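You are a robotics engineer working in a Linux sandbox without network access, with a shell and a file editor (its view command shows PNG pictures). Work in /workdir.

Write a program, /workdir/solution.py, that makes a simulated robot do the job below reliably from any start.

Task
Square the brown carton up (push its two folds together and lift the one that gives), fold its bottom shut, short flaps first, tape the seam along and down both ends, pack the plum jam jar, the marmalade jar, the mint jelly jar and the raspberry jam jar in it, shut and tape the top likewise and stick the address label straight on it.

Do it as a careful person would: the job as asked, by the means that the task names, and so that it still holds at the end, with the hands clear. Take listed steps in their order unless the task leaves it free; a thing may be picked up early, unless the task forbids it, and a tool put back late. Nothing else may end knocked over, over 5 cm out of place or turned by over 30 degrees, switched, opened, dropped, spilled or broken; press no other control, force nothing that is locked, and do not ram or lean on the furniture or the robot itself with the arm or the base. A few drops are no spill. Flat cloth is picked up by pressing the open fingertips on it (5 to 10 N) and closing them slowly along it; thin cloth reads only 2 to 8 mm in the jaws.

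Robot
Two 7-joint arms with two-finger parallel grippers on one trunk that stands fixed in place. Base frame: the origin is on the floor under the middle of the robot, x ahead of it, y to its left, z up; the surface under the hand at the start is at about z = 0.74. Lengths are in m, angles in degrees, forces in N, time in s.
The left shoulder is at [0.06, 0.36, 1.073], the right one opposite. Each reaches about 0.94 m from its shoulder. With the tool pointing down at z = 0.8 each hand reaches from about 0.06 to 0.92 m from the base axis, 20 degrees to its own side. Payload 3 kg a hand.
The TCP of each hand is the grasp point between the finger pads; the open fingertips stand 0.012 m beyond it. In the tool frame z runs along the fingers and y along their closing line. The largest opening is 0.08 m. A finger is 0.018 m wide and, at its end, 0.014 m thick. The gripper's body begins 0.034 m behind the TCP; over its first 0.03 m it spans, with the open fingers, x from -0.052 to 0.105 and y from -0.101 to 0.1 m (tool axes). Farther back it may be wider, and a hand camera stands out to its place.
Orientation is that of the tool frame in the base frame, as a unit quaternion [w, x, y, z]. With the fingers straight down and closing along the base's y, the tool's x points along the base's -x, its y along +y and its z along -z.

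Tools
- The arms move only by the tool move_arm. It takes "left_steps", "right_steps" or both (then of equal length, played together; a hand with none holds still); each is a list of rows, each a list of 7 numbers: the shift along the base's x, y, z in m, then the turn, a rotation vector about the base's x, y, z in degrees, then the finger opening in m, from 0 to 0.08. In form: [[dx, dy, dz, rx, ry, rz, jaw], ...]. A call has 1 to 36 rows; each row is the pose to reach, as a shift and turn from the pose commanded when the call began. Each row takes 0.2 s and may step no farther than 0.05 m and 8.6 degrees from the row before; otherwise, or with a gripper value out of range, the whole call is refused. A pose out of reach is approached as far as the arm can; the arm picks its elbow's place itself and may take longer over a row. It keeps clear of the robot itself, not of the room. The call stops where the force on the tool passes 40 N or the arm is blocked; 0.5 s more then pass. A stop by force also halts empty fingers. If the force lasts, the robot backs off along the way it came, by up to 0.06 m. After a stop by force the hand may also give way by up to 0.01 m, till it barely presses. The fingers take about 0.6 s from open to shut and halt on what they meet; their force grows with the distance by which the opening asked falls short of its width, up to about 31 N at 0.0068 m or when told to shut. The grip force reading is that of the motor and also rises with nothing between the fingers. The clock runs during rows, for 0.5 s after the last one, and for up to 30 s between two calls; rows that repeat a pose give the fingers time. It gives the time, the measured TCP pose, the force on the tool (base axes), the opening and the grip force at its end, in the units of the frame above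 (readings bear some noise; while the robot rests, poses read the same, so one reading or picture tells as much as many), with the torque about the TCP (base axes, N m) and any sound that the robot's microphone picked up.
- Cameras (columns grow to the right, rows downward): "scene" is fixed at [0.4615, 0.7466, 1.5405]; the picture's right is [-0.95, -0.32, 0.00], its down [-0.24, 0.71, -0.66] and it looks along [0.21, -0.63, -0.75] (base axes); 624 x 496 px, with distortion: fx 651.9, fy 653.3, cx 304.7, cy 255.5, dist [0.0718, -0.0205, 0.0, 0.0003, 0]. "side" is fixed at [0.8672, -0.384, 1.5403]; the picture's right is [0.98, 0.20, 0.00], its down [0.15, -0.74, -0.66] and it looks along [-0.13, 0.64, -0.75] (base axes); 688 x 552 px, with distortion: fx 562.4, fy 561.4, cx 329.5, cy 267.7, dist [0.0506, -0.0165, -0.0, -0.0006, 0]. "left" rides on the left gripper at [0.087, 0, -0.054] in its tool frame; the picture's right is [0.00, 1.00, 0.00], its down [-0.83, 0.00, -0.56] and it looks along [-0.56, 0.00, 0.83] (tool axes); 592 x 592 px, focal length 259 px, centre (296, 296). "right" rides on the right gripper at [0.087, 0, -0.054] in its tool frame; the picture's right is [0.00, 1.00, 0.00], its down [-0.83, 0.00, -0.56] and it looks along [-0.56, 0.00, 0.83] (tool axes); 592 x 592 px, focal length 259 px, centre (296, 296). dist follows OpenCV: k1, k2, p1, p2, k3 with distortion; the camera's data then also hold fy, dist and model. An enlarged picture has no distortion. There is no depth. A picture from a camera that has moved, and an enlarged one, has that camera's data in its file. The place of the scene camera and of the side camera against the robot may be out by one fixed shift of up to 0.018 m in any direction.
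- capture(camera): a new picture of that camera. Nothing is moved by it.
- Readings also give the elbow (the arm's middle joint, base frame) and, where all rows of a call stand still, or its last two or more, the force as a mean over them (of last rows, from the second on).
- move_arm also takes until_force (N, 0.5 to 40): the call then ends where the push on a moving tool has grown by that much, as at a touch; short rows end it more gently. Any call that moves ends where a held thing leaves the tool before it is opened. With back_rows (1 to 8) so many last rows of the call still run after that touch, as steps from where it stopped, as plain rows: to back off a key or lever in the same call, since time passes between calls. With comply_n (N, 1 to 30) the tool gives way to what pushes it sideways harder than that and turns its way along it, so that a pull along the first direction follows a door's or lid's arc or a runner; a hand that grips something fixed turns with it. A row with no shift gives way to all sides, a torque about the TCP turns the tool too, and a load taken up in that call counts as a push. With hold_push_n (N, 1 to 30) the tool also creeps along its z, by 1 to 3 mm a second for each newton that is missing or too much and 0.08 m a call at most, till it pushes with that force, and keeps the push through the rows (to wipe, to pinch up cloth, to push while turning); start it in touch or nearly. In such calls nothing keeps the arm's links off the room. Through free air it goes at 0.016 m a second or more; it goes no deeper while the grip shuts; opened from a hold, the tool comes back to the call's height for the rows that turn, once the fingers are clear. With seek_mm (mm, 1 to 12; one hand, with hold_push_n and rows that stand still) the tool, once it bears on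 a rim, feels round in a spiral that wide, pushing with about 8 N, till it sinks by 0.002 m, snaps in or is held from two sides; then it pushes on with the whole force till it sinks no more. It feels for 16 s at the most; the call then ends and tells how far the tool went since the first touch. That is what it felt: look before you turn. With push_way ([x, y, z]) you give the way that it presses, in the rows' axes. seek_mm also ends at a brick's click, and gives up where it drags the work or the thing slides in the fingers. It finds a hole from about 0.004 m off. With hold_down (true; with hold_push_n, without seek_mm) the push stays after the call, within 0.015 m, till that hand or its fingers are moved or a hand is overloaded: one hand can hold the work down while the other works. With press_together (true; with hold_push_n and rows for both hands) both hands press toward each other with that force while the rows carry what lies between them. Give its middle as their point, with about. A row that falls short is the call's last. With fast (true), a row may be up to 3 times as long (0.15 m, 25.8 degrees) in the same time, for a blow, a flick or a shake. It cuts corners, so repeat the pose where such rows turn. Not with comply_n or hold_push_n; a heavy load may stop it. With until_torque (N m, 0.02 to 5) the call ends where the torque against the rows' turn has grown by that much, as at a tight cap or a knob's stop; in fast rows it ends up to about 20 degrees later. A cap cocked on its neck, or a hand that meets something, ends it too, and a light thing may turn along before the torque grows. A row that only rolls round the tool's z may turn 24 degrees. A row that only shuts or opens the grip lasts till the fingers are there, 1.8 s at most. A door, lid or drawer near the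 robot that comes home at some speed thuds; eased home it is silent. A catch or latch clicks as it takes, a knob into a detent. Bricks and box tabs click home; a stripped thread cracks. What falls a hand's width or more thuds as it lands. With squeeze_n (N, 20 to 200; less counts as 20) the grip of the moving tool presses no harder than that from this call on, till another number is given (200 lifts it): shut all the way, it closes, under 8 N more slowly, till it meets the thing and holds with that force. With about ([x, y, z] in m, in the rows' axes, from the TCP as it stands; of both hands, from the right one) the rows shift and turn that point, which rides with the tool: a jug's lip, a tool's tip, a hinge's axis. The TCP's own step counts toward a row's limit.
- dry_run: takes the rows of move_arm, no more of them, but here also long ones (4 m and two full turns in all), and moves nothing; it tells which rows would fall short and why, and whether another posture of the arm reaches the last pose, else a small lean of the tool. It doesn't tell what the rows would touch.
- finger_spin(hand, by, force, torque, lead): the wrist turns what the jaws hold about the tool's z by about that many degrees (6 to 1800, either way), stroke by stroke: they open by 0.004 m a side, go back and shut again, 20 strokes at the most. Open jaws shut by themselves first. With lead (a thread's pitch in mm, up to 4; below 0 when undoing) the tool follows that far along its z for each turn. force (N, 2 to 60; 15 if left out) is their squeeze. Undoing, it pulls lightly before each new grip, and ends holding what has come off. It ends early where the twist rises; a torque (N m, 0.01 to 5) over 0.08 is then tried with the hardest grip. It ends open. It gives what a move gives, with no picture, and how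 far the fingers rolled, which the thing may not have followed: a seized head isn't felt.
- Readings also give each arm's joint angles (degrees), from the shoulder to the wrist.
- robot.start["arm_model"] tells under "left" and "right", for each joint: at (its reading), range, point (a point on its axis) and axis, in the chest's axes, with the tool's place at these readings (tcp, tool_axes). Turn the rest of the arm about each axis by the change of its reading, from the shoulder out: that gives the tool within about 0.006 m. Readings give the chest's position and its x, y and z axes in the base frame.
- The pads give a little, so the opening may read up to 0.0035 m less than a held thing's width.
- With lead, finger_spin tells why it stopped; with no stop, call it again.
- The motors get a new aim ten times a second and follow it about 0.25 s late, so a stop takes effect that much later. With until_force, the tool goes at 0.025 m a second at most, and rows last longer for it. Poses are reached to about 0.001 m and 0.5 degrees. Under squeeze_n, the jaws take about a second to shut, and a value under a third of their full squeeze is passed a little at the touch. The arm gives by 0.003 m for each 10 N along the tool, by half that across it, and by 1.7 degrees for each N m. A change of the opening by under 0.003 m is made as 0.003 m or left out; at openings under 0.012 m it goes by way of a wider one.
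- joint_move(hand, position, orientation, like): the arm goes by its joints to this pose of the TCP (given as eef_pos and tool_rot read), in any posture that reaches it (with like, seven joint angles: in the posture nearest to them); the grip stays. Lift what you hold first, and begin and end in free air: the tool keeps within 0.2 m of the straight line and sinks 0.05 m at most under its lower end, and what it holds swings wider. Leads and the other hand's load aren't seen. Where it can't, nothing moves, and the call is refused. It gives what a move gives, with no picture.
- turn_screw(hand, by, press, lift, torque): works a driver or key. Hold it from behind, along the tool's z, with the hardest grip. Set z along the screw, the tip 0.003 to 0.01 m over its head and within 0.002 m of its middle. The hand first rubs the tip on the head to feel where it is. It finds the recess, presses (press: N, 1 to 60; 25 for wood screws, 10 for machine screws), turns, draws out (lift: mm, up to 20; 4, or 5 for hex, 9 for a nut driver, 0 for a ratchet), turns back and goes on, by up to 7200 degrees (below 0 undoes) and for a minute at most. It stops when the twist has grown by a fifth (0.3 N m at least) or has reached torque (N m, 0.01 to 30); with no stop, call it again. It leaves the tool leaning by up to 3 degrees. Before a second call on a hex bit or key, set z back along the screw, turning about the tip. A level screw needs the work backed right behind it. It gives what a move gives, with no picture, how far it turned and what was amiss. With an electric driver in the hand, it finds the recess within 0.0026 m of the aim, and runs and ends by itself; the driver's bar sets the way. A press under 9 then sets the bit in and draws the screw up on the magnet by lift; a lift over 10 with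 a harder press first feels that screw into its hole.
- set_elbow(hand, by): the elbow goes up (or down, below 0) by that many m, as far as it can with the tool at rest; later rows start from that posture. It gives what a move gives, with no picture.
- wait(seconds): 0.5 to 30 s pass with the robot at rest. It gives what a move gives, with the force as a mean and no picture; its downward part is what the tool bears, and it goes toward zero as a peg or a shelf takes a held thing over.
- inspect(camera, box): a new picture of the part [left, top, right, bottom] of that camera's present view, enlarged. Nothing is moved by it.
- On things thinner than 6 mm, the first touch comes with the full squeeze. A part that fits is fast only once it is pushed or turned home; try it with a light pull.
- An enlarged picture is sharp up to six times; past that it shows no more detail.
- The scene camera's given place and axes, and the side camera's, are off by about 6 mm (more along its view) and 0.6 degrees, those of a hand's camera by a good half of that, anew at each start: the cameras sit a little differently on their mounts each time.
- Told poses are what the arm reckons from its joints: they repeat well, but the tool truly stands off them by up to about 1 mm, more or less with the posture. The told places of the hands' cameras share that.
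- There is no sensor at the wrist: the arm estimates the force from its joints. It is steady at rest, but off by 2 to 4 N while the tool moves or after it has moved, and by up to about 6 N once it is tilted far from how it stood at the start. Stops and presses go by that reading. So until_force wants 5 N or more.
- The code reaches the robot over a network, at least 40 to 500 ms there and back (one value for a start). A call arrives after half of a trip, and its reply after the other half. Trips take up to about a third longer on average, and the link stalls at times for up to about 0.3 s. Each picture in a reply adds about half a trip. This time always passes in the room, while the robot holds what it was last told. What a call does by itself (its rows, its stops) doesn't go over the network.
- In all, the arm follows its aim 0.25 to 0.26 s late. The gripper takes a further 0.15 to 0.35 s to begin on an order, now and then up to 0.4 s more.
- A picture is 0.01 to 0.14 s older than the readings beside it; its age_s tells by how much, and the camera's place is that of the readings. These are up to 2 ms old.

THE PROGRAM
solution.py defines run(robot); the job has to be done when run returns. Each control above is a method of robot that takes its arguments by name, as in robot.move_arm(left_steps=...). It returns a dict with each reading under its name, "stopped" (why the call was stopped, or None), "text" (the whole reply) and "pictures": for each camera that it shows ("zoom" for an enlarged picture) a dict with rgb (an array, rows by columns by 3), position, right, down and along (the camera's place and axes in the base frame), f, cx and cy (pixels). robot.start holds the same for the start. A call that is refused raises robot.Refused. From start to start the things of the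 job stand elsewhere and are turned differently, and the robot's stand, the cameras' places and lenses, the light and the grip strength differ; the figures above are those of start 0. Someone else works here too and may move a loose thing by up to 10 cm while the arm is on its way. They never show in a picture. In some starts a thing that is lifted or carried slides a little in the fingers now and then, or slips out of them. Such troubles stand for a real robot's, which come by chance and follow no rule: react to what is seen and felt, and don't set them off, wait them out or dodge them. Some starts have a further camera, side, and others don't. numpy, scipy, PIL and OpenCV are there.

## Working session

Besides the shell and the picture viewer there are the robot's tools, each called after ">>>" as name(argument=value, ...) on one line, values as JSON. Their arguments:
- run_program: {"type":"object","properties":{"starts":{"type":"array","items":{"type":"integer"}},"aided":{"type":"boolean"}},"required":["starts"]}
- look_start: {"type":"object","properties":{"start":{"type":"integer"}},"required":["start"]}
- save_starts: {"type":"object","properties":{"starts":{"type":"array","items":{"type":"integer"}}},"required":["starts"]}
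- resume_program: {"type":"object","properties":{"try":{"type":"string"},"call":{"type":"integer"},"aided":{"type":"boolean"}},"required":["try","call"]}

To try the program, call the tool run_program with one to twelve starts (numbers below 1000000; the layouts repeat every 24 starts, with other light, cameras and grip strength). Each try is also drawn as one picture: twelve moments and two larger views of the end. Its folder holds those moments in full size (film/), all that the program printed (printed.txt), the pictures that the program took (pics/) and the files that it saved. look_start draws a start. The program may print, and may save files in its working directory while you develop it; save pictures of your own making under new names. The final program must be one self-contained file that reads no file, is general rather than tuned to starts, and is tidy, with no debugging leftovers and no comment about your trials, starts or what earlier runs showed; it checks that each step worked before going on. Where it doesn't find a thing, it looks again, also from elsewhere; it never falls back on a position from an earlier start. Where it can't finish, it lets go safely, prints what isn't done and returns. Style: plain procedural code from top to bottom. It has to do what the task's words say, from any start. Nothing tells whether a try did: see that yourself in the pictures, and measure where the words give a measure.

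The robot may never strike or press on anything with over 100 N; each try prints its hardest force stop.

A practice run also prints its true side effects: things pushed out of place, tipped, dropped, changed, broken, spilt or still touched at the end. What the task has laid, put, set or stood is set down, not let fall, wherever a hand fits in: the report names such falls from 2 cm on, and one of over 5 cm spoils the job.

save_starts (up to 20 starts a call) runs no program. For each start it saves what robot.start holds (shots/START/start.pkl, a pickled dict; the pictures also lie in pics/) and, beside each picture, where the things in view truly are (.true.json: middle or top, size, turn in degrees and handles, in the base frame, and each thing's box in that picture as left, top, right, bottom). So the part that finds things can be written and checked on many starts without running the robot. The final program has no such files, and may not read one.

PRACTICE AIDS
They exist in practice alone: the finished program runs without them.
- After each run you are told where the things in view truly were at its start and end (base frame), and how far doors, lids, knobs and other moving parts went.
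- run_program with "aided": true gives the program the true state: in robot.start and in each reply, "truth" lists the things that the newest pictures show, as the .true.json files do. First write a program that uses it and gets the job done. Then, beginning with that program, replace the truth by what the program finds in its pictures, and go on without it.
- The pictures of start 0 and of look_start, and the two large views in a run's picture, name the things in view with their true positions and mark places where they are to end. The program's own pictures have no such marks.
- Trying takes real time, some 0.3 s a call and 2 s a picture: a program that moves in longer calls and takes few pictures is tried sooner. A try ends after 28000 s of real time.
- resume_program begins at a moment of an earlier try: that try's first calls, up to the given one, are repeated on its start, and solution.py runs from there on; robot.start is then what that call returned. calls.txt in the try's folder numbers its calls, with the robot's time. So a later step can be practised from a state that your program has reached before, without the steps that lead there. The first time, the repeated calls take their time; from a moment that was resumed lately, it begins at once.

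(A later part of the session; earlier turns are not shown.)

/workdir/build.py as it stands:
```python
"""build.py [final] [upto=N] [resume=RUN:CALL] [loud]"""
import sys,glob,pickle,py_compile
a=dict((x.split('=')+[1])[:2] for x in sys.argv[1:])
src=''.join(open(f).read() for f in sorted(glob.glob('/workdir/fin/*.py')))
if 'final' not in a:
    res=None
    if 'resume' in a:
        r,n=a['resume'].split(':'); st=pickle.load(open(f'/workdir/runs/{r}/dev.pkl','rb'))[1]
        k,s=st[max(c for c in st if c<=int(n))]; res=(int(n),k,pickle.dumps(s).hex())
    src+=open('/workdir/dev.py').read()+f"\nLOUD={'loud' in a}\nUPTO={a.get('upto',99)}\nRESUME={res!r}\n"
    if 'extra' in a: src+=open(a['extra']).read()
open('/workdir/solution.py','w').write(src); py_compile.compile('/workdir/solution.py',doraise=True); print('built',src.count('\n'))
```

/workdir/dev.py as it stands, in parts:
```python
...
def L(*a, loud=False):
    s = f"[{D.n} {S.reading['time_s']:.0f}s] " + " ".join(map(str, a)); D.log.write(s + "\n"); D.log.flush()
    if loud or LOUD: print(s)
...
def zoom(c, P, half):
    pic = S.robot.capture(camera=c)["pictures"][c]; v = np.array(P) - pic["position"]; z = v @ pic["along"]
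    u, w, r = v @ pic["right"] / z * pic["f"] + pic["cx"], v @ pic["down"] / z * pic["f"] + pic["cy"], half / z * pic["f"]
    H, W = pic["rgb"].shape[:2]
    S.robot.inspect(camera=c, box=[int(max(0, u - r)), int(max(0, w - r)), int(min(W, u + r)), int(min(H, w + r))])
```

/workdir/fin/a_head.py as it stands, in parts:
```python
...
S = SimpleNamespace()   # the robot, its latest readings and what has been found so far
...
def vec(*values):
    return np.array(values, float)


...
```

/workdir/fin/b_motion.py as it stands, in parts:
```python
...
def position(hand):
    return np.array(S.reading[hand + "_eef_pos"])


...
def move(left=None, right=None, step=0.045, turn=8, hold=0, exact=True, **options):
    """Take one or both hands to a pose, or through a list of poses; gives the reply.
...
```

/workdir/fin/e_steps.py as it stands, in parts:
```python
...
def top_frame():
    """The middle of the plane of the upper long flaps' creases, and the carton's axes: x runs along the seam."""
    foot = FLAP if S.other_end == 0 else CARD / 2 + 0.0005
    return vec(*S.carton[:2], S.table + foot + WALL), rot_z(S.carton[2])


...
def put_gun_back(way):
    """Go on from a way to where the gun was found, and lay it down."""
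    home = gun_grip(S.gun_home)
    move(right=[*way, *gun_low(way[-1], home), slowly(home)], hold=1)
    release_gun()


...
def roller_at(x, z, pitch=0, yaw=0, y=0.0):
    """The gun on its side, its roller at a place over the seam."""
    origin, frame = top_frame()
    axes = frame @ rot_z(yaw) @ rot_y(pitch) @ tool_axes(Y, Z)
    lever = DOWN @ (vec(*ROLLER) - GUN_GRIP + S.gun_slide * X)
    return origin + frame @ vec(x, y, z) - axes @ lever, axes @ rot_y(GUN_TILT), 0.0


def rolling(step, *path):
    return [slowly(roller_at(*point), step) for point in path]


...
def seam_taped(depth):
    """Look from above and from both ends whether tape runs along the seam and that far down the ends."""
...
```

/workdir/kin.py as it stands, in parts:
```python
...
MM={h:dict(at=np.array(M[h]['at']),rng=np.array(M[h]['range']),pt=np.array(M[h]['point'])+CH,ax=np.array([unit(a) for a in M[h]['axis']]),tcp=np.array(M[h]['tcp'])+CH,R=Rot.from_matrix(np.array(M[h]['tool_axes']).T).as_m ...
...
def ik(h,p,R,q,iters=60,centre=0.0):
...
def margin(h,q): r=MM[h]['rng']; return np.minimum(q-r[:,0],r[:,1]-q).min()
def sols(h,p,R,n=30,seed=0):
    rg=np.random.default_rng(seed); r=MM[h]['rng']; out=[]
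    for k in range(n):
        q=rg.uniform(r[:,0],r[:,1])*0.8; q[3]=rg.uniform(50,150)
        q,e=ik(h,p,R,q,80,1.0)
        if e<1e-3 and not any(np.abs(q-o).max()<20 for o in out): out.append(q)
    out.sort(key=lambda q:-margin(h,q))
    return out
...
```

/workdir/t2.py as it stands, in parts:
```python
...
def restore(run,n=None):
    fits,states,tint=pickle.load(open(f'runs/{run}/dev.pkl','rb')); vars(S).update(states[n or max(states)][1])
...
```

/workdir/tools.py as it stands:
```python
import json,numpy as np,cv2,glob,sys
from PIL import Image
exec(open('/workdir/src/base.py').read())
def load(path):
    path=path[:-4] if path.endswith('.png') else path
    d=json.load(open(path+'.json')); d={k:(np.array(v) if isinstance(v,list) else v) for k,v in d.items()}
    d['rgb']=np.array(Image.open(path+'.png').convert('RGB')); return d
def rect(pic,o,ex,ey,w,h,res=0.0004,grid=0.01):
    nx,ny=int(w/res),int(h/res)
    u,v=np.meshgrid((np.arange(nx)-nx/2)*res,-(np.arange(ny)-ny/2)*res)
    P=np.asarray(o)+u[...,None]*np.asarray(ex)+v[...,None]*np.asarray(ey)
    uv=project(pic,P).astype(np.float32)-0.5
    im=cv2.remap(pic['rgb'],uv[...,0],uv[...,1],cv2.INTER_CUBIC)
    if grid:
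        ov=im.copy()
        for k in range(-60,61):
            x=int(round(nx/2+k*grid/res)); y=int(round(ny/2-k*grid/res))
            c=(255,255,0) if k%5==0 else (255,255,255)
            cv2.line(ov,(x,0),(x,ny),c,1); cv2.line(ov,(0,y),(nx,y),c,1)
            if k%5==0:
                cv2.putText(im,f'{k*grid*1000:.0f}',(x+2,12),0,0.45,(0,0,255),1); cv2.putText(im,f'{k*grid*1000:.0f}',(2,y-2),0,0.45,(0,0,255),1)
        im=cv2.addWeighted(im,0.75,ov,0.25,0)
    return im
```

```bash
cd /workdir && cat fin/c_vision.py fin/d_find.py
```

```text
# ---------------------------------------------------------------- pictures and model fitting

CLEAR_ROWS = 372    # below this row of a hand camera's picture the hand sees itself


def log_colours(rgb):
    """Per pixel: log(R/G), log(B/G) and log(G)."""
    red, green, blue = np.log(rgb.astype(np.float32) + 8).transpose(2, 0, 1)
    return np.dstack([red - green, blue - green, green])


def white_balance(picture):
    """The colour cast of a hand camera, read off the white body of its own gripper."""
    return np.median(log_colours(picture["rgb"][560:, 200:400]), axis=(0, 1)) * (1, 1, 0)


def make_view(hand, picture):
    rgb = cv2.GaussianBlur(picture["rgb"][:CLEAR_ROWS], (0, 0), 0.7)
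    colours = log_colours(rgb) - S.tint[hand].astype(np.float32)
    colours[..., 2] -= np.median(colours[..., 2])
    view = SimpleNamespace(
        hand=hand, rgb=rgb.astype(np.float32), colours=colours,
        told_place=np.array(picture["position"]), focal=picture["f"], centre=vec(picture["cx"], picture["cy"]) - 0.5,
        told_axes=np.column_stack([picture["right"], picture["down"], picture["along"]]))
    mount_camera(view, S.mount[hand])
    return view


def mount_camera(view, mount):
    """Correct the told pose of a view by the camera's shift and turn on its mount."""
    view.place = view.told_place + view.told_axes @ mount[:3]
    view.axes = view.told_axes @ Rotation.from_rotvec(mount[3:], degrees=True).as_matrix()


def project(view, points):
    local = (points - view.place) @ view.axes
    return local[..., :2] / np.maximum(local[..., 2:], 0.02) * view.focal + view.centre


def sample(image, pixels, outside=0.0):
    """Bilinear samples of an image at an array of (column, row) pairs."""
    return cv2.remap(image, pixels.astype(np.float32), None, cv2.INTER_LINEAR, borderValue=(outside,) * 3)


def in_picture(view, pixels, margin=0):
    rows, columns = view.rgb.shape[:2]
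    return np.all((pixels >= margin) & (pixels <= vec(columns, rows) - 1 - margin), axis=-1)


def likeness(view, name):
    """How much each pixel looks like the named colour, from 0 to 1."""
    red, blue, spread, darkest, brightest = COLOURS[name]
    light = view.colours[..., 2]
    distance = ((view.colours[..., 0] - red) ** 2 + (view.colours[..., 1] - blue) ** 2
                + (light - np.clip(light, darkest, brightest)) ** 2)
    return (1 / (1 + (distance / (1.5 * spread) ** 2) ** 2)).astype(np.float32)


def silhouette(view, pieces):
    """The mask that a list of convex pieces covers in a view."""
    mask = np.zeros(view.rgb.shape[:2], np.uint8)
    for piece in project(view, pieces):
        hull = cv2.convexHull(np.clip(piece * 16, -30000, 30000).astype(np.int32))
        cv2.fillConvexPoly(mask, hull, 1, shift=4)
    return mask


def fit_region(views, model, start, steps, colour, cost=0.0):
    """Shift a model's parameters, in ever smaller steps, till it covers as much of a colour and as little else as it can.

    cost: the pixels that a parameter has to gain for each unit that it moves.
    """
    gains = [2 * likeness(view, colour) - 1 for view in views]

    def score(values):
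        pieces = model(values)
        covered = sum(cv2.sumElems(gain * silhouette(view, pieces))[0] for view, gain in zip(views, gains))
        return covered - np.sum(cost * np.abs(values - start))

    best = start = np.array(start, float)
    best_score = score(start)
    for scale in (1, 0.5, 0.25, 0.12):
        for _ in range(8):
            before = best_score
            for change in np.diag(steps)[np.flatnonzero(steps)] * scale:
                for trial in (best + change, best - change):
                    trial_score = score(trial)
                    if trial_score > best_score:
                        best, best_score = trial, trial_score
                        break
            if best_score == before:
                break
    return best


def outline(view, pieces):
    """Points along the silhouette: weights on the pieces' corners, and the outward normal in the picture."""
    corners = project(view, pieces)
    count = corners.shape[1]
    weights, normals = [], []
    for number, piece in enumerate(corners):
        hull = cv2.convexHull(piece.astype(np.float32), returnPoints=False).ravel()
        for a, b in zip(hull, np.roll(hull, -1)):
            along = piece[b] - piece[a]
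            length = np.linalg.norm(along)
            if length < 2:
                continue
            samples = int(np.clip(length / 5, 1, 60))
            share = (np.arange(samples) + 0.5) / samples
            weight = np.zeros((samples, corners.size // 2))
            weight[:, number * count + a], weight[:, number * count + b] = 1 - share, share
            weights.append(weight)
            normals.append(np.tile(vec(along[1], -along[0]) / length, (samples, 1)))
    weights, normals = np.vstack(weights), np.vstack(normals)
    pixels = weights @ corners.reshape(-1, 2)
    covered = sample(silhouette(view, pieces).astype(np.float32), (pixels + 2.5 * normals)[None])[0] > 0.2
    keep = ~covered & in_picture(view, pixels, 4)
    return weights[keep], normals[keep], pixels[keep]


def find_edges(view, match, pixels, normals, reach):
    """Along each normal, where the matching colour ends (in pixels from the given point), and how clearly."""
    offsets = np.arange(-reach - 2, reach + 2.1, 0.5)
    line = pixels[:, None] + offsets[:, None] * normals[:, None]
    rgb, inside = sample(view.rgb, line), sample(match, line)
    change = np.linalg.norm(rgb[:, 5:-3] - rgb[:, 3:-5], axis=2) / (rgb[:, 4:-4].sum(axis=2) + 100)
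    ends = np.clip(inside[:, :-8] - inside[:, 8:], 0, 1)
    offsets = offsets[4:-4]
    rows = np.arange(len(pixels))
    peak = np.argmax(ends * np.sqrt(change) / (1 + (offsets / reach) ** 2), axis=1)
    near = np.abs(offsets - offsets[peak, None]) <= 1.5
    weight = near * change ** 3 + 1e-12
    return (weight @ offsets) / weight.sum(axis=1), ends[rows, peak]


def fit_edges(views, model, start, spread, colour, reaches=(8, 5, 3, 3)):
    """Fit a model's outline to the edges of a colour; gives the parameters and the share of the outline that was found.

    model(values, view) gives the pieces. spread says how far each parameter is expected to be off; 0 keeps it fixed.
    """
    start, spread = np.array(start, float), np.array(spread, float)
    values, free = start.copy(), np.flatnonzero(spread)
    matches = [likeness(view, colour) for view in views]
    for reach in reaches:
        slopes, gaps, clarity = [], [], []
        for view, match in zip(views, matches):
            weights, normals, pixels = outline(view, model(values, view))
            if len(pixels) == 0:
                continue
            gap, clear = find_edges(view, match, pixels, normals, reach)
            slope = []
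            for change in np.diag(spread)[free]:
                pieces = model(values + 0.02 * change, view)
                moved = weights @ project(view, pieces).reshape(-1, 2)
                slope.append(np.sum((moved - pixels) * normals, axis=1) / 0.02)
            slopes.append(np.column_stack(slope))
            gaps.append(gap)
            clarity.append(clear)
        if not gaps:
            return values, 0.0
        slopes, gaps, clarity = np.vstack(slopes), np.concatenate(gaps), np.concatenate(clarity)
        step, off = np.zeros(len(free)), (values - start)[free] / spread[free]
        for tolerance in (reach, reach / 2, reach / 4):
            weight = clarity * (clarity > 0.25) / (1 + ((gaps - slopes @ step) / tolerance) ** 2) / 4
            step = np.linalg.solve(slopes.T * weight @ slopes + np.eye(len(free)), slopes.T * weight @ gaps - off)
        values[free] += step * spread[free]
    return values, np.mean((clarity > 0.25) & (np.abs(gaps - slopes @ step) < 1.5))


def search(views, parts, turns=(0,), near=None):
    """The place and turn on the table where flat, coloured parts (outline, height, colour, hollow) match best, and how well.

    With near, only places within 0.12 m of that one count.
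    """
    cell, half = 0.004, 70
    xs, ys = np.arange(0.42, 1.0, cell), np.arange(-0.62, 0.66, cell)
    allowed = 1 if near is None else np.hypot(xs[:, None] - near[0], ys - near[1]) < 0.12
    maps = []
    for _, height, colour, _ in parts:
        grid = np.stack(np.broadcast_arrays(xs[:, None], ys, S.table + height), axis=-1)
        maps.append(np.max([sample(likeness(view, colour), project(view, grid)) for view in views], axis=0))
    best = (0.0, 0.0, 0.0, 0.0)
    for turn in turns:
        score = allowed
        for (shape, _, _, hollow), plan in zip(parts, maps):
            kernel = np.zeros((2 * half + 1, 2 * half + 1), np.uint8)
            polygon = np.int32(16 * ((shape @ rot_z(turn)[:2, :2].T)[:, ::-1] / cell + half))
            if hollow:
                cv2.polylines(kernel, [polygon], True, 1, shift=4)
            else:
                cv2.fillPoly(kernel, [polygon], 1, shift=4)
            score = score * cv2.filter2D(plan, -1, kernel / np.float32(kernel.sum()), borderType=cv2.BORDER_CONSTANT)
        i, j = np.unravel_index(np.argmax(score), score.shape)
        best = max(best, (float(score[i, j]), xs[i], ys[j], turn))
    return vec(*best[1:]), best[0]


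def circle(radius):
    angles = np.arange(0, 360, 15)
    return radius * np.column_stack([cos(angles), sin(angles)])


def rectangle(x0, x1, y0, y1):
    return np.array([[x0, y0], [x1, y0], [x1, y1], [x0, y1]])


def place_shape(shape, x, y, turn, z):
    return np.column_stack([shape, np.zeros(len(shape))]) @ rot_z(turn).T + (x, y, z)


# ---------------------------------------------------------------- the carton's shape

def carton_pieces(attitude, values, other_end=0.0):
    """The carton's walls and flaps as boxes of eight corners.

    attitude: "lying" on a long wall, "standing" with its tube upright, or "on end" on a short wall.
    values: x, y, turn, the angle between the walls, and how far the far, near, left and right flaps are folded in.
    other_end: how far the four flaps of the tube's other end are folded in.
    """
    x, y, turn, angle = values[:4]
    along, across, tube = {
        "lying": (-Y, vec(0, -cos(angle), sin(angle)), -X),
        "standing": (X, vec(cos(angle), sin(angle), 0), Z),
        "on end": (vec(0, cos(angle), sin(angle)), Y, -X),
    }[attitude]
    walls = ((LONG * along, SHORT * across, INSET), (-LONG * along, SHORT * across, INSET),
             (SHORT * across, LONG * along, 0), (-SHORT * across, LONG * along, 0))
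    boxes = []
    for (offset, width, inset), fold in zip(walls, values[4:8]):
        side = unit(width)
        out = unit(offset - side * (offset @ side))
        half = WALL / 2 - inset
        boxes.append((offset / 2 - half * tube, width, 2 * half * tube, CARD * out))
        for end, bend in ((1, fold), (-1, other_end)):
            thickness = CARD * (cos(bend) * out + end * sin(bend) * tube)
            boxes.append(((offset + CARD * out - thickness) / 2 + end * half * tube, width - 2 * FLAP_GAP * side,
                          FLAP * (end * cos(bend) * tube - sin(bend) * out), thickness))
    shares = np.array([(1, a, b, c) for a in (-0.5, 0.5) for b in (0, 1) for c in (0, 1)])
    pieces = shares @ np.array(boxes)
    if attitude == "lying":
        pieces = pieces + SHORT / 2 * across
    return pieces @ rot_z(turn).T + (x, y, S.table - pieces[..., 2].min())


# ---------------------------------------------------------------- finding the things

def look(hand):
    return make_view(hand, S.robot.capture(camera=hand)["pictures"][hand])


def overviews(hands=HANDS):
    """Pictures of the table from above, taken from another place each time that more are asked for."""
    for x, y, z in ((0.04, 0.24, 0.36), (0.12, 0.36, 0.34), (0.0, 0.17, 0.44)):
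        withdraw(*hands)
        travel({hand: (vec(S.edge + x, SIDE[hand] * y, S.table + z), DOWN, 0.08) for hand in hands}, CAMERA_NEAR)
        yield [look(hand) for hand in hands]


def see_edge(views):
    """How far ahead the table begins."""
    xs, ys = np.arange(0.35, 0.75, 0.002), np.arange(-0.5, 0.5, 0.01)
    grid = np.stack(np.broadcast_arrays(xs[:, None], ys, S.table), axis=-1)
    plan = np.max([sample(likeness(view, "table"), project(view, grid)) for view in views], axis=0).mean(axis=1)
    rise = plan[6:] - plan[:-6]
    return xs[np.argmax(rise) + 3] if rise.max() > 0.3 else None


def see_flat_carton(views):
    half = WALL / 2 + FLAP
    place, score = search(views, [(rectangle(-half, half, -LONG / 2 - SHORT, LONG / 2), 0.01, "card", False)],
                          range(-60, 61, 5))
    return vec(*place, FLAT_ANGLE, 0, 0, 0, 0) if score > 0.8 else None


def see_jar(views, name, floor=0.0, near=None):
    """The middle of a jar that stands on the table, or so much higher."""
    height = floor + JAR_HEIGHT
    place, score = search(views, [(circle(LID_SPOT - 0.004), height, name, False),
                                  (circle(LID_SPOT + 0.003), height, "gold", True)], near=near)
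    if score < 0.3:
        return None

    def model(values, view):
        return place_shape(circle(LID_SPOT), *values, 0, S.table + height)[None]

    place, found = fit_edges(views, model, place[:2], [0.005, 0.005], name)
    return place if found > 0.6 else None


def see_gun(views):
    """The middle of the tape gun's roll, and the gun's turn."""
    handle = rectangle(*HANDLE_ENDS, *HANDLE_SIDES)
    place, score = search(views, [(circle(HUB_RADIUS - 0.004), ROLL_TOP, "red", False),
                                  (circle(ROLL_RADIUS - 0.008), ROLL_TOP, "roll", True),
                                  (handle, HANDLE_TOP, "red", False)], range(-90, 91, 3))
    if score < 0.3:
        return None

    def model(values, view):
        bar = np.vstack([place_shape(handle, *values, S.table + z) for z in (HANDLE_TOP, HANDLE_TOP - 0.028)])
        return np.stack([place_shape(circle(HUB_RADIUS), *values, S.table + ROLL_TOP), np.tile(bar, (3, 1))])

    place, found = fit_edges(views, model, place, [0.005, 0.005, 3], "red")
    return place if found > 0.55 else None


def fit_label(views, place, z):
    def model(values, view):
        return place_shape(rectangle(-LABEL_LENGTH / 2, LABEL_LENGTH / 2, -LABEL_WIDTH / 2, LABEL_WIDTH / 2), *values, z)[None]

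    place, found = fit_edges(views, model, place, [0.005, 0.005, 5], "paper")
    return place if found > 0.55 else None


def see_label(views):
    """The middle of the label on its feeder, and its turn; its x runs from the free end to the feeder."""
    x, y = LABEL_LENGTH / 2, LABEL_WIDTH / 2
    place, score = search(views, [(rectangle(-x, x, -y, y), FEEDER_HEIGHT, "paper", False),
                                  (rectangle(x + 0.004, x + 0.02, -y, y), FEEDER_HEIGHT, "feeder", False),
                                  (rectangle(0, x, y + 0.003, y + 0.011), FEEDER_HEIGHT, "feeder", False),
                                  (rectangle(0, x, -y - 0.011, -y - 0.003), FEEDER_HEIGHT, "feeder", False)],
                          range(-90, 91, 5))
    return fit_label(views, place, S.table + FEEDER_HEIGHT) if score > 0.15 else None


def find(name, see, hands=HANDS):
    """Look for a thing from one place after another."""
    for views in overviews(hands):
        place = see(views)
        if place is not None:
            return place
    raise Failed(f"the {name} is nowhere to be seen")


def survey():
    """Find everything that the job needs."""
    seekers = {"table's edge": see_edge, "carton": see_flat_carton, "tape gun": see_gun, "label": see_label}
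    seekers.update({name: lambda views, name=name: see_jar(views, name) for name in JARS})
    S.places = {}
    for views in overviews():
        for name in seekers.keys() - S.places.keys():
            place = seekers[name](views)
            if place is not None:
                S.places[name] = place
        if len(S.places) == len(seekers):
            S.edge, S.carton = S.places.pop("table's edge"), S.places.pop("carton")
            return
    raise Failed("not found: " + ", ".join(sorted(seekers.keys() - S.places.keys())))


def side_views(x, y, rise=0.0):
    """A picture of a place from each side."""
    withdraw(*HANDS)
    travel({hand: (vec(x, y + side * 0.19, S.table + 0.36 + rise), sideways(side, 18), 0.08)
            for hand, side in SIDE.items()}, CAMERA_OUT)
    return [look(hand) for hand in HANDS]


def fit_carton(views, guess):
    """The carton's parameters near a guess, and the share of its outline that was found."""
    def model(values, view=None):
        return carton_pieces(S.attitude, values, S.other_end)

    loose = np.ones(4) if S.attitude == "standing" else np.zeros(4)
    values = fit_region(views, model, guess, [0.02, 0.02, 8, 0, 0, 0, 0, 0], "card")
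    values = fit_region(views, model, values, [0.008, 0.008, 4, 8, *(40 * loose)], "card", vec(0, 0, 0, 0, 4, 4, 4, 4))
    return fit_edges(views, model, values, [0.005, 0.005, 3, 3, *(6 + 4 * loose)], "card")


def find_carton():
    """Measure the carton afresh, starting from how it is expected to be."""
    for shift, rise in ((0, 0), (0, 0.05), (-0.06, 0.08)):
        x, y = S.carton[:2]
        views = side_views(min(x, S.edge + 0.14) + shift, y - (0.06 if S.attitude == "lying" else 0), rise)
        values, found = fit_carton(views, S.carton)
        if found > 0.6:
            S.carton = values
            return views
        S.carton[:2] = values[:2]
    raise Failed("the carton does not look as it should")


def calibrate():
    """Work out how each camera sits on its hand, from pictures of the flat carton with the hand turned several ways."""
    def model(values, view):
        first = 8 + 6 * HANDS.index(view.hand)
        mount_camera(view, values[first:first + 6])
        return carton_pieces("lying", values)[3:9]

    for _ in range(3):
        views = find_carton()
        x, y = S.carton[0], S.carton[1] - 0.07
        for ahead, height, turn, posture in ((0.07, 0.27, -165, CAMERA_FAR), (0.0, 0.25, -60, CAMERA_OUT),
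                                             (0.0, 0.30, 15, CAMERA_NEAR)):
            travel({hand: (vec(x + ahead, y + side * 0.17, S.table + height), rot_z(side * turn) @ DOWN)
                    for hand, side in SIDE.items()}, posture)
            views += [look(hand) for hand in HANDS]
        values, found = fit_edges(views, model, [*S.carton[:3], FLAT_ANGLE, 0, 0, 0, 0, *np.zeros(12)],
                                  [0.01, 0.01, 5, 0, 0, 0, 0, 0] + 2 * [0.003, 0.003, 0.003, 0.3, 0.3, 0.3],
                                  "card", (8, 5, 3, 3, 3))
        if found > 0.8:
            S.mount = {"left": values[8:14], "right": values[14:]}
            S.carton = values[:8]
            return
    raise Failed("the pictures of the flat carton do not agree")
```

```bash
cd /workdir && cat x1.py t2.py t5.py kin.py lg.sh last.sh; ls runs | tail -30
```

```text
def experiment():
    tape_near_end()
    put_gun_back(rolling(0.015, (-0.135, -0.054, -41)) + [roller_at(-0.135, -0.04, -41, y=-0.16)])
    S.carton[4:8] = 90
    print(seam_taped(0.06))
from vt import *
import glob
def load(f):
    p=json.load(open(f[:-4]+'.json')); p['rgb']=np.array(Image.open(f).convert('RGB')); return p
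def restore(run,n=None):
    fits,states,tint=pickle.load(open(f'runs/{run}/dev.pkl','rb')); vars(S).update(states[n or max(states)][1])
def picfile(run,n):
    caps=[int(l.split()[0]) for l in open(f'runs/{run}/calls.txt') if l.split()[-1] in('capture','inspect') and l.split()[0].isdigit()]
    fs=sorted(f for f in glob.glob(f'runs/{run}/pics/*.png') if '/000_' not in f)
    return fs[caps.index(n)-len(caps)]
exec(open('fin/e_steps.py').read())
if __name__=='__main__':
    restore('072_start0'); o,f=top_frame(); ims=[]
    for name,hand,end in (('187_right','right',1),('193_left','left',-1)):
        v=make_view(hand,load(f'runs/072_start0/pics/{name}.png'))
        ys,zs=np.arange(-0.08,0.08,0.0005),np.arange(0.005,-0.1,-0.0005)
        g=np.stack(np.broadcast_arrays(end*0.103,ys,zs[:,None]),-1)@f.T+o
        ims.append(sample(v.rgb,project(v,g)).astype(np.uint8))
        c=sample(v.colours,project(v,g)); d=c[...,0]-c[...,1]
        print((d[:,136:184].mean(1)-(d[:,40:80].mean(1)+d[:,240:280].mean(1))/2)[10::10].round(2))
    sheet(ims,2,640,420)
import kin
from t2 import *
restore('079_start7',134)
for other in (0,90):
  S.other_end=other
  for name,a in (('far',(0.135,-0.055,-10)),('top',(0,0.0075,0)),('p-30',(-0.112,0.01,-30)),('p-55',(-0.119,0.011,-55)),('p-75',(-0.119,0.005,-75)),('p-75 low',(-0.108,-0.05,-75)),('p-90',(-0.108,-0.05,-90))):
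    p,R,_=roller_at(*a); print(other,name,p.round(3)); kin.show('right',p,R,40,4)
import pickle,numpy as np
from tools import *
M=pickle.load(open('/workdir/shots/17/start.pkl','rb'))['arm_model']
CH=A(0,0,1.073)
def _rm(a,t):
    K=np.array([[0,-a[2],a[1]],[a[2],0,-a[0]],[-a[1],a[0],0]]); return np.eye(3)+np.sin(t)*K+(1-np.cos(t))*K@K
MM={h:dict(at=np.array(M[h]['at']),rng=np.array(M[h]['range']),pt=np.array(M[h]['point'])+CH,ax=np.array([unit(a) for a in M[h]['axis']]),tcp=np.array(M[h]['tcp'])+CH,R=Rot.from_matrix(np.array(M[h]['tool_axes']).T).as_matrix()) for h in M}
def fk(h,q):
    m=MM[h]; R=np.eye(3); t=np.zeros(3); P=[];X=[]
    for i in range(7):
        p=R@m['pt'][i]+t; a=R@m['ax'][i]; P.append(p); X.append(a)
        Q=_rm(a,np.radians(q[i]-m['at'][i])); R=Q@R; t=Q@(t-p)+p
    return R@m['tcp']+t,R@m['R'],np.array(P),np.array(X)
def ik(h,p,R,q,iters=60,centre=0.0):
    m=MM[h]; q=np.array(q,float); mid=m['rng'].mean(1); half=(m['rng'][:,1]-m['rng'][:,0])/2
    for it in range(iters):
        pp,RR,P,X=fk(h,q)
        e=np.r_[p-pp,0.3*Rot.from_matrix(R@RR.T).as_rotvec()]
        if np.linalg.norm(e)<1e-4 and (centre==0 or it>iters//2): break
        J=np.vstack([np.cross(X,pp-P).T,0.3*X.T])
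        Ji=J.T@np.linalg.inv(J@J.T+1e-4*np.eye(6))
        d=np.degrees(Ji@e)
        if centre and it<iters//2:
            u=(q-mid)/half; d+=(np.eye(7)-Ji@J)@(-centre*u**5*10)
        s=np.abs(d).max(); d*=min(1,12/s) if s>0 else 1
        q=np.clip(q+d,m['rng'][:,0],m['rng'][:,1])
    pp,RR,P,X=fk(h,q)
    return q,np.linalg.norm(np.r_[p-pp,0.3*Rot.from_matrix(R@RR.T).as_rotvec()])
def margin(h,q): r=MM[h]['rng']; return np.minimum(q-r[:,0],r[:,1]-q).min()
def sols(h,p,R,n=30,seed=0):
    rg=np.random.default_rng(seed); r=MM[h]['rng']; out=[]
    for k in range(n):
        q=rg.uniform(r[:,0],r[:,1])*0.8; q[3]=rg.uniform(50,150)
        q,e=ik(h,p,R,q,80,1.0)
        if e<1e-3 and not any(np.abs(q-o).max()<20 for o in out): out.append(q)
    out.sort(key=lambda q:-margin(h,q))
    return out
def show(h,p,R,n=30,k=6):
    for q in sols(h,p,R,n)[:k]:
        P=fk(h,q)[2]; print('  ',q.round(0),'m',margin(h,q).round(0),'elbow',P[3].round(2),'wrist',P[4].round(2))
#!/bin/bash
# lg.sh [run number] [from] [to] : log lines of a run without 'moved'
R=/workdir/runs/$1; [ -d $R ] || R=$(ls -d /workdir/runs/${1}* | sort -V | tail -1); echo $R
awk -F'[][ ]' -v a=${2:-0} -v b=${3:-99999} '$2>=a && $2<=b' $R/log.txt | grep -v "   moved" | sed 's/, approached as far as the arm can//' | cut -c1-${W:-200}
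#!/bin/bash
# montage of the newest run's zoom pictures: last.sh [cols] [width] [pattern] [tail n]
cd /workdir; R=$(ls -d runs/* | sort -V | tail -1); python3 mont.py v/a.png ${1:-4} ${2:-400} $(ls $R/pics/*${3:-zoom}.png | tail -${4:-99}); echo $R
064_start17
065_start17
066_start17
067_start0
067_start18
067_start2
068_start0
069_start0
070_start0
071_start0
072_start0
073_start0
073_start18
073_start3
073_start9
074_start0
074_start3
074_start6
074_start9
075_start1
075_start15
075_start4
075_start5
075_start7
075_start8
076_start7
077_start7
078_start7
079_start7
080_start7
```

```bash
cd /workdir && W=220 ./lg.sh 080_start7 130 150; cat > t6.py <<'E'
import kin
from t2 import *
restore('079_start7',134)
print(S.carton, kin.MM['right']['rng'])
def best(p,R):
    s=kin.sols('right',p,R,12)
    return (kin.margin('right',s[0]).round(0),s[0].round(0)) if s else None
for yaw in (-10,-20,-30):
  S.carton[2]=yaw
  for other in (0,90):
    S.other_end=other
    print('yaw',yaw,'other',other)
    for name,a in (('far',(0.135,-0.055,-10)),('p-55',(-0.119,0.011,-55)),('p-70',(-0.119,0.005,-70)),('p-80',(-0.115,0.0,-80)),('p-90',(-0.11,-0.005,-90)),('p-90low',(-0.108,-0.05,-90)),('p-100',(-0.11,-0.005,-100))):
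      p,R,_=roller_at(*a); print('   ',name,p.round(3),best(p,R))
E
time python3 t6.py
```

```text
/workdir/runs/080_start7
[135 334s] tape_near_end:1083 r[0.398 0.093 1.05 ] F[ 1  0 -4] w0.0227 g22 heard: rip, rip
[136 338s] tape_near_end:1084 r[0.421 0.089 0.987] F[-2  0 -5] w0.0246 g22
[137 341s] tape_near_end:1086 r[0.453 0.078 1.016] F[-7  2  1] w0.0251 g22
[138 344s] tape_near_end:1086 r[0.453 0.07  1.015] F[-5  1 -1] w0.0253 g22
[139 346s] put_gun_back:1031 r[ 0.777 -0.352  0.77 ] F[ 0 -1 -3] w0.0220 g22 heard: snap
[140 352s] release_gun:1024 r[ 0.777 -0.352  0.769] F[-1 -1  0] w0.0500
[141 354s] side_views:605 l[0.653 0.103 1.058] F[-1  2  0] w0.0596 r[ 0.777 -0.352  0.909] F[ 0 -1  0] w0.0500
[142 356s] side_views:605 l[0.646 0.2   1.1  ] F[0 4 1] w0.0596 r[ 0.645 -0.352  1.1  ] F[ 0 -1  0] w0.0500
[143 358s] side_views:606 l[0.643 0.239 1.1  ] F[0 2 2] w0.0596 q[  2   6   5 108  20  65 -91]
[144 361s] side_views:606 l[0.643 0.239 1.1  ] F[0 2 0] w0.0797 r[ 0.642 -0.141  1.1  ] F[0 0 0] w0.0799
[146 364s] FIT standing [0.65  0.052] [-6. 87. 83. 83. 85. 85.] 0.92 T[0.662 0.122 0.859] y173.0 t90 in[0.653, 0.051, 0.901] bbf=90 btf=1 bw=93 fbf=90 ftf=0 lbf=90 lw=87 rbf=90 rtf=-0 rw=87
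[146 364s] TAPE True [0.43 0.45 0.47 0.49 0.47 0.44 0.39 0.37 0.38 0.42] slide 0.0024
[147 364s] seam_taped:1124 l[0.456 0.46  1.101] F[0 2 0] w0.0797
[148 368s] seam_taped:1126 r[0.516 0.066 0.998] F[-1 -1 -1] w0.0799
[149 372s] TAPE False [0.01 0.   0.  ] slide 0.0024
[149 372s] END
[  0.6429   0.0492 -10.4549  87.2658  76.9521  76.7555  52.9704  53.6417] [[-164.  164.]
 [ -99.   99.]
 [-164.  164.]
 [   6.  174.]
 [-164.  164.]
 [ -33.  179.]
 [-209.  119.]]
yaw -10 other 0
    far [0.778 0.025 1.037] (np.float64(59.0), array([12., 40., 12., 81., 84., 48., 54.]))
    p-55 [0.398 0.092 1.05 ] (np.float64(8.0), array([  5.,  -8.,  46., 143., 156.,  41., -35.]))
    p-70 [0.369 0.098 1.006] None
    p-80 [0.359 0.099 0.972] None
    p-90 [0.355 0.1   0.936] (np.float64(0.0), array([ 144.,   63.,  -72.,  150., -164.,   68.,  -35.]))
    p-90low [0.357 0.1   0.891] (np.float64(4.0), array([ 137.,   62.,  -63.,  147., -160.,   73.,  -40.]))
    p-100 [0.352 0.1   0.904] (np.float64(6.0), array([ 138.,   61.,  -64.,  148., -158.,   75.,  -51.]))
yaw -10 other 90
    far [0.778 0.025 0.968] (np.float64(52.0), array([11., 47., 14., 80., 86., 47., 47.]))
    p-55 [0.398 0.092 0.981] (np.float64(4.0), array([ 11.,   5.,  38., 144., 160.,  48., -48.]))
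    p-70 [0.369 0.098 0.937] None
    p-80 [0.359 0.099 0.903] (np.float64(0.0), array([ 141.,   66.,  -68.,  148., -164.,   68.,  -24.]))
    p-90 [0.355 0.1   0.867] (np.float64(6.0), array([ 134.,   63.,  -59.,  146., -158.,   75.,  -42.]))
    p-90low [0.357 0.1   0.822] (np.float64(14.0), array([ 150.,  -84., -122.,  137.,  138.,   53., -148.]))
    p-100 [0.352 0.1   0.835] (np.float64(14.0), array([ 150.,  -84., -122.,  139.,  136.,   56., -156.]))
yaw -20 other 0
    far [0.772 0.002 1.037] (np.float64(64.0), array([11., 35., 14., 89., 94., 38., 48.]))
    p-55 [0.409 0.134 1.05 ] None
    p-70 [0.381 0.144 1.006] None
    p-80 [0.372 0.148 0.972] None
    p-90 [0.369 0.149 0.936] (np.float64(7.0), array([ -43.,  -53.,  112.,  138., -157.,   55.,  -52.]))
    p-90low [0.371 0.148 0.891] (np.float64(13.0), array([ -44.,  -64.,  116.,  135., -151.,   55.,  -46.]))
    p-100 [0.366 0.15  0.904] (np.float64(15.0), array([ -43.,  -64.,  115.,  136., -149.,   57.,  -57.]))
yaw -20 other 90
    far [0.772 0.002 0.968] (np.float64(57.0), array([ 9., 42., 16., 88., 98., 38., 40.]))
    p-55 [0.409 0.134 0.981] None
    p-70 [0.381 0.144 0.937] None
    p-80 [0.372 0.148 0.903] (np.float64(7.0), array([ -46.,  -57.,  115.,  136., -157.,   54.,  -40.]))
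    p-90 [0.369 0.149 0.867] (np.float64(16.0), array([ -45.,  -68.,  119.,  134., -148.,   55.,  -45.]))
    p-90low [0.371 0.148 0.822] (np.float64(21.0), array([ -47.,  -74.,  123.,  130., -143.,   57.,  -44.]))
    p-100 [0.366 0.15  0.835] (np.float64(24.0), array([ -46.,  -73.,  123.,  131., -140.,   59.,  -55.]))
yaw -30 other 0
    far [ 0.762 -0.019  1.037] (np.float64(56.0), array([ 11.,  31.,  14.,  95., 108.,  30.,  40.]))
    p-55 [0.428 0.173 1.05 ] (np.float64(6.0), array([ -22.,   41.,   83.,  130., -158.,   49., -111.]))
    p-70 [0.402 0.188 1.006] (np.float64(10.0), array([ 104.,   17.,  -43.,  128., -154.,   44.,  -76.]))
    p-80 [0.393 0.193 0.972] (np.float64(14.0), array([ 112.,   27.,  -49.,  128., -150.,   49.,  -78.]))
    p-90 [0.39  0.195 0.936] (np.float64(21.0), array([ -49.,  -55.,  114.,  125., -143.,   42.,  -64.]))
    p-90low [0.392 0.194 0.891] (np.float64(25.0), array([ -50.,  -64.,  117.,  123., -139.,   43.,  -60.]))
    p-100 [0.387 0.197 0.904] (np.float64(27.0), array([ -49.,  -64.,  117.,  124., -137.,   45.,  -70.]))
yaw -30 other 90
    far [ 0.762 -0.019  0.968] (np.float64(51.0), array([  9.,  37.,  16.,  94., 113.,  32.,  30.]))
    p-55 [0.428 0.173 0.981] (np.float64(2.0), array([  59.,   15.,   -1.,  128., -162.,   43.,  -67.]))
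    p-70 [0.402 0.188 0.937] (np.float64(11.0), array([ 108.,   30.,  -45.,  127., -153.,   48.,  -65.]))
    p-80 [0.393 0.193 0.903] (np.float64(20.0), array([ -52.,  -58.,  117.,  123., -144.,   41.,  -51.]))
    p-90 [0.39  0.195 0.867] (np.float64(27.0), array([ -51.,  -67.,  119.,  121., -137.,   43.,  -59.]))
    p-90low [0.392 0.194 0.822] (np.float64(26.0), array([ 114.,   58.,  -45.,  120., -138.,   57.,  -70.]))
    p-100 [0.387 0.197 0.835] (np.float64(28.0), array([ 116.,   58.,  -46.,  121., -136.,   59.,  -79.]))
real	0m10.416s
user	0m9.628s
sys	0m0.213s
```

```bash
cd /workdir && cat > t6.py <<'E'
import kin
from t2 import *
from multiprocessing import Pool
restore('079_start7',134)
def best(p,R):
    # best margin in the family j5>0, q1<70
    out=(-9,None)
    for q0 in ([5,-8,46,143,150,41,-35],[-30,60,70,144,150,50,-120],[40,30,0,140,140,60,-60],[-10,30,55,144,150,50,-90],[12,40,12,81,84,48,54],[60,40,-20,140,140,60,-60]):
        q,e=kin.ik('right',p,R,q0,80,1.0)
        if e<1e-3 and q[4]>0:
            m=kin.margin('right',q)
            if m>out[0]: out=(m,q)
    return out
def job(a):
    x,y,yaw,other=a
    S.carton[:3]=x,y,yaw; S.other_end=other; r=[]
    for b in ((0.135,-0.055,-10),(-0.119,0.011,-55),(-0.119,0.005,-70),(-0.115,0.0,-80),(-0.11,-0.005,-90),(-0.108,-0.05,-90)):
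        p,R,_=roller_at(*b); m,q=best(p,R); r.append(f"{m:4.0f}" + (f"/{q[3]:3.0f}" if q is not None else "    "))
    return a,' '.join(r)
with Pool(8) as P:
    for a,r in P.map(job,[(x,y,yaw,o) for x in (0.645,0.68) for y in (0.045,-0.02) for yaw in (-10,0,10,20) for o in (0,90)]): print(a,r)
E
time python3 t6.py; nproc
```

```text
(0.645, 0.045, -10, 0)   59/ 81    8/143   -9        0/148    8/147   14/145
(0.645, 0.045, -10, 90)   53/ 80    5/144    2/145    9/145   17/143   21/140
(0.645, 0.045, 0, 0)   52/ 70   26/144   18/155   19/152   22/152   25/149
(0.645, 0.045, 0, 90)   46/ 69   26/148   22/149   25/149   27/147   30/144
(0.645, 0.045, 10, 0)   43/ 54   28/146   22/152   20/154   20/154   23/151
(0.645, 0.045, 10, 90)   37/ 53   28/146   23/151   23/151   25/149   29/145
(0.645, 0.045, 20, 0)   -9       24/150   18/156   18/156   19/155   23/151
(0.645, 0.045, 20, 90)   -9       25/149   21/153   22/152   25/149   29/145
(0.645, -0.02, -10, 0)   63/ 86   16/153    4/157    7/156   15/155   21/153
(0.645, -0.02, -10, 90)   57/ 86   13/153   10/153   16/153   23/151   27/147
(0.645, -0.02, 0, 0)   56/ 76   23/151   17/157   15/159   16/158   19/155
(0.645, -0.02, 0, 90)   50/ 76   23/151   18/156   18/156   20/154   24/150
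(0.645, -0.02, 10, 0)   48/ 63   16/158   14/160   13/161   14/160   17/157
(0.645, -0.02, 10, 90)   43/ 63   17/157   16/158   16/158   19/155   24/150
(0.645, -0.02, 20, 0)   36/ 43   21/153   15/159   14/160   16/158   20/154
(0.645, -0.02, 20, 90)   31/ 42   21/153   18/156   18/156   22/152   27/147
(0.68, 0.045, -10, 0)   52/ 70   13/139    2/144    3/144   10/143   16/141
(0.68, 0.045, -10, 90)   46/ 69   10/139    6/141   11/141   18/139   22/136
(0.68, 0.045, 0, 0)   43/ 54   32/140   23/146   24/147   27/147   29/145
(0.68, 0.045, 0, 90)   37/ 53   31/143   26/144   29/145   31/143   34/140
(0.68, 0.045, 10, 0)   -9       27/147   26/148   25/149   25/149   28/146
(0.68, 0.045, 10, 90)   -9       32/142   28/146   27/147   29/145   33/141
(0.68, 0.045, 20, 0)   -9       30/144   23/151   23/151   24/150   28/146
(0.68, 0.045, 20, 90)   -9       30/144   26/148   27/147   30/144   34/140
(0.68, -0.02, -10, 0)   56/ 76   21/148    9/153   11/151   17/151   23/148
(0.68, -0.02, -10, 90)   50/ 75   17/148   13/149   18/149   25/147   30/143
(0.68, -0.02, 0, 0)   48/ 63   28/146   22/152   20/154   20/154   23/151
(0.68, -0.02, 0, 90)   42/ 62   28/146   23/151   23/151   24/150   28/146
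(0.68, -0.02, 10, 0)   36/ 43   22/152   18/156   18/156   19/155   22/152
(0.68, -0.02, 10, 90)   30/ 41   22/152   21/153   21/153   24/150   28/146
(0.68, -0.02, 20, 0)   -9       27/147   21/153   20/154   22/152   25/149
(0.68, -0.02, 20, 90)   -9       27/147   23/151   24/150   27/147   32/142
2
real	0m7.733s
user	0m14.122s
sys	0m0.157s
```

```bash
cd /workdir && cat > x1.py <<'E'
def q(): L("   q", np.round(S.reading["right_joint angles"]).astype(int), "F", np.round(S.reading["right_force"],1), np.round(S.reading["left_force"],1), "T", np.round(S.reading["right_torque"],2), "w", S.reading["right_width"], "off", (position("right")-S.aim["right"][0]).round(4), loud=True)
def tape_near_end():
    move(right=rolling(0.011, (-0.098, 0.0075)) + rolling(0.022, (-0.108, 0.009, -15), (-0.119, 0.011, -55, 8), (-0.124, 0.006, -75, 10), (-0.126, -0.004, -100, 3)), hold=2); q()
    zoom("side", top_frame()[0] + vec(-0.15, 0, 0), 0.2)
    move(right=roller_at(-0.10, -0.004, -100, 3), step=0.004, until_force=5); q()
    wall = -0.10 + (position("right") - roller_at(-0.10, -0.004, -100, 3)[0]) @ top_frame()[1][:, 0]
    L("wall", wall, loud=True)
    move(right=rolling(0.008, (wall + 0.004, -0.004, -100, 3)), hold=2); q()
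    move(right=rolling(0.008, (wall + 0.004, -0.048, -100, 3)), hold=2); q()
    zoom("side", top_frame()[0] + vec(-0.15, 0, 0), 0.2)
    move(right=rolling(0.02, (wall, -0.05, -75, 8), (-0.108, -0.052, -55, 8))); q()
    for yaw in (4, 8):
        r = move(right=rolling(0.01, *((-0.098, -0.052, pitch, yaw) for pitch in (-47, -43, -41, -41)))); q()
        if "snap" in r["text"]:
            break
def experiment():
    tape_near_end()
    put_gun_back(rolling(0.015, (-0.135, -0.054, -41)) + [roller_at(-0.135, -0.04, -41, y=-0.16)])
    S.carton[4:8] = 90
    print(seam_taped(0.06))
E
python3 build.py resume=079_start7:134 extra=x1.py loud
```

```text
built 1568
```

>>> resume_program(try="079_start7", call=134, aided=true)

```text
start 7: the program ran to its end; ended at 378 s after 21 calls; force stops 0; side effects: none; picture: runs/081_start7/film.png
truly, at the start (base frame, m): brown carton middle [0.725, 0.113, 0.742], turned -90.0 degrees; plum jam jar middle [0.61, 0.32, 0.773], turned -90.0 degrees; brown carton inside top [0.683, 0.112, 0.813], turned -90.0 degrees; marmalade jar middle [0.62, 0.425, 0.773], turned -95.0 degrees; mint jelly jar middle [0.726, 0.309, 0.773], turned -54.0 degrees; raspberry jam jar middle [0.731, 0.436, 0.773], turned -84.0 degrees; address label middle [0.837, 0.304, 0.815], turned -85.0 degrees; brown carton back bottom flap middle [0.643, -0.028, 0.751], turned to 0.0 degrees (shut 90.0, open 0.0); brown carton back wall middle [0.726, -0.027, 0.751], turned to 178.0 degrees (shut 90.0, open 0.0); brown carton right bottom flap middle [0.647, -0.058, 0.744], turned to -0.0 degrees (shut 90.0, open 0.0); brown carton right wall middle [0.727, -0.058, 0.744], turned to 2.0 degrees (shut 90.0, open 0.0); brown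 carton front bottom flap middle [0.641, 0.112, 0.742], turned to 0.0 degrees (shut 90.0, open 0.0); brown carton left bottom flap middle [0.645, 0.142, 0.748], turned to 0.0 degrees (shut 90.0, open 0.0); brown carton back top flap middle [0.81, -0.027, 0.751], turned to 0.0 degrees (shut 90.0, open 0.0); brown carton left wall middle [0.725, 0.143, 0.748], turned to 2.0 degrees (shut 90.0, open 0.0); brown carton right top flap middle [0.807, -0.057, 0.744], turned to -0.0 degrees (shut 90.0, open 0.0)
truly, at the end (base frame, m): brown carton middle [0.672, 0.121, 0.859], turned 176.0 degrees; plum jam jar middle [0.61, 0.32, 0.773], turned -90.0 degrees; brown carton inside top [0.668, 0.05, 0.901], turned 176.0 degrees; marmalade jar middle [0.62, 0.425, 0.773], turned -95.0 degrees; mint jelly jar middle [0.726, 0.309, 0.773], turned -54.0 degrees; raspberry jam jar middle [0.731, 0.436, 0.773], turned -84.0 degrees; address label middle [0.837, 0.304, 0.815], turned -85.0 degrees; brown carton right bottom flap middle [0.598, 0.053, 0.903], turned to 89.9 degrees (shut 90.0, open 0.0); brown carton right wall middle [0.563, 0.057, 0.859], turned to 87.2 degrees (shut 90.0, open 0.0); brown carton back bottom flap middle [0.659, 0.014, 0.907], turned to 90.3 degrees (shut 90.0, open 0.0); brown carton front bottom flap middle [0.67, 0.086, 0.907], turned to 90.3 degrees (shut 90.0, open 0.0); brown carton back wall middle [0.656, -0.022, 0.859], turned to 92.8 degrees (shut 90.0, open 0.0); brown carton right top flap middle [0.563, 0.057, 0.779], turned to -0.0 degrees (shut 90.0, open 0.0); brown carton left bottom flap middle [0.73, 0.047, 0.903], turned to 89.9 degrees (shut 90.0, open 0.0); brown carton back top flap middle [0.656, -0.021, 0.775], turned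 to 1.2 degrees (shut 90.0, open 0.0); brown carton front top flap middle [0.672, 0.121, 0.775], turned to 0.2 degrees (shut 90.0, open 0.0)
truly, parts that move: brown carton back bottom flap turns from 90 (shut) to 0 (open) degrees: 0 at the start, 0 to 90.3 on the way, 90.3 at the end; brown carton back wall turns from 90 (shut) to 0 (open) degrees: 178 at the start, 92.8 to 178 on the way, 92.8 at the end; brown carton right bottom flap turns from 90 (shut) to 0 (open) degrees: -0 at the start, -0 to 90 on the way, 89.9 at the end; brown carton right wall turns from 90 (shut) to 0 (open) degrees: 2 at the start, 2 to 87.2 on the way, 87.2 at the end; brown carton front bottom flap turns from 90 (shut) to 0 (open) degrees: 0 at the start, 0 to 90.4 on the way, 90.3 at the end; brown carton left bottom flap turns from 90 (shut) to 0 (open) degrees: 0 at the start, 0 to 90 on the way, 89.9 at the end; brown carton back top flap turns from 90 (shut) to 0 (open) degrees: 0 at the start, 0 to 1.2 on the way, 1.2 at the end; brown carton left wall turns from 90 (shut) to 0 (open) degrees: 2 at the start, 2 to 87.2 on the way, 87.2 at the end
w lies on the row's line, as far along as the tool got
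[138 343s]    q [  -6   33   52  150  156   74 -118] F [-0.2  0.3 -3. ] [0.  3.  2.3] T [-0.1  -0.54  0.17] w 0.0225 off [0. 0. 0.]
[138 343s] wall -0.11790991153439431
[139 343s] tape_near_end:1556 r[0.347 0.094 0.905] F[ 0  0 -4] w0.0225 g22
[139 344s]    q [  -6   33   51  150  156   76 -119] F [-0.3 -0.3 -4. ] [-0.2  2.4  2.2] T [-0.05 -0.62  0.16] w 0.0225 off [-0. -0. -0.]
[140 344s]    moved red tape gun [0.388, 0.088, 0.928] -9.0 -> [0.387, 0.088, 0.885] -9.0 91
[140 344s] tape_near_end:1557 r[0.347 0.093 0.861] F[ 0  0 -2] w0.0225 g22
[140 347s]    q [  -1   42   44  146  151   79 -124] F [ 0.5  0.2 -2.1] [-0.4  2.3  2.2] T [ 0.05 -0.32  0.38] w 0.0225 off [-0.    -0.001 -0.   ]
[143 347s]    moved red tape gun [0.387, 0.088, 0.885] -9.0 -> [0.453, 0.072, 0.977] -4.0 89
[143 347s] tape_near_end:1559 r[0.407 0.074 0.988] F[-1  0 -4] w0.0221 g22
[143 350s]    q [-35  16  80 143 144  43 -51] F [-1.3  0.  -3.9] [-0.3  3.4  2. ] T [ 0.08 -0.29  0.25] w 0.0221 off [-0. -0.  0.]
[144 350s]    moved red tape gun [0.453, 0.072, 0.977] -4.0 -> [0.494, 0.072, 0.993] -9.0 89
[144 350s] tape_near_end:1561 r[0.453 0.078 1.015] F[-1  0 -4] w0.0223 g22 heard: snap
[144 352s]    q [-36  21  81 134 140  31 -35] F [-1.2  0.5 -4.1] [-0.6  3.   0.9] T [-0.02 -0.36  0.26] w 0.0223 off [-0.  0. -0.]
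[145 352s]    moved red tape gun [0.494, 0.072, 0.993] -9.0 -> [0.807, -0.316, 0.769] 28.0 0
[145 352s] put_gun_back:1031 r[ 0.776 -0.352  0.769] F[ 0  0 -3] w0.0220 g22
[146 359s] release_gun:1024 r[ 0.777 -0.351  0.77 ] F[ 0 -1 -1] w0.0500
[147 361s] side_views:605 l[0.655 0.103 1.064] F[0 1 1] w0.0596 r[ 0.776 -0.352  0.908] F[-1 -1 -1] w0.0500
[148 362s] side_views:605 l[0.646 0.2   1.101] F[-2  3  0] w0.0596 r[ 0.646 -0.351  1.101] F[-1  0  1] w0.0500
[149 364s] side_views:606 l[0.643 0.239 1.1  ] F[0 3 1] w0.0596 q[  2   6   5 108  20  65 -91]
[150 368s] side_views:606 l[0.643 0.239 1.1  ] F[0 3 0] w0.0797 r[ 0.643 -0.141  1.1  ] F[-1  0  0] w0.0799
[152 370s] FIT standing [0.664 0.05 ] [-4. 87. 83. 83. 82. 82.] 0.88 T[0.672 0.121 0.859] y176.0 t90 in[0.668, 0.05, 0.901] bbf=90 btf=1 bw=93 fbf=90 ftf=0 lbf=90 lw=87 rbf=90 rw=87
[152 370s] TAPE True [0.47 0.47 0.46 0.45 0.43 0.39 0.36 0.38 0.4  0.45] slide 0.0024
[153 370s] seam_taped:1124 l[0.456 0.46  1.101] F[1 1 0] w0.0797
[154 374s] seam_taped:1126 r[0.53  0.059 0.998] F[-1 -1  1] w0.0799
[155 378s] TAPE False [0.59 0.02 0.  ] slide 0.0024
False
[155 378s] END
```

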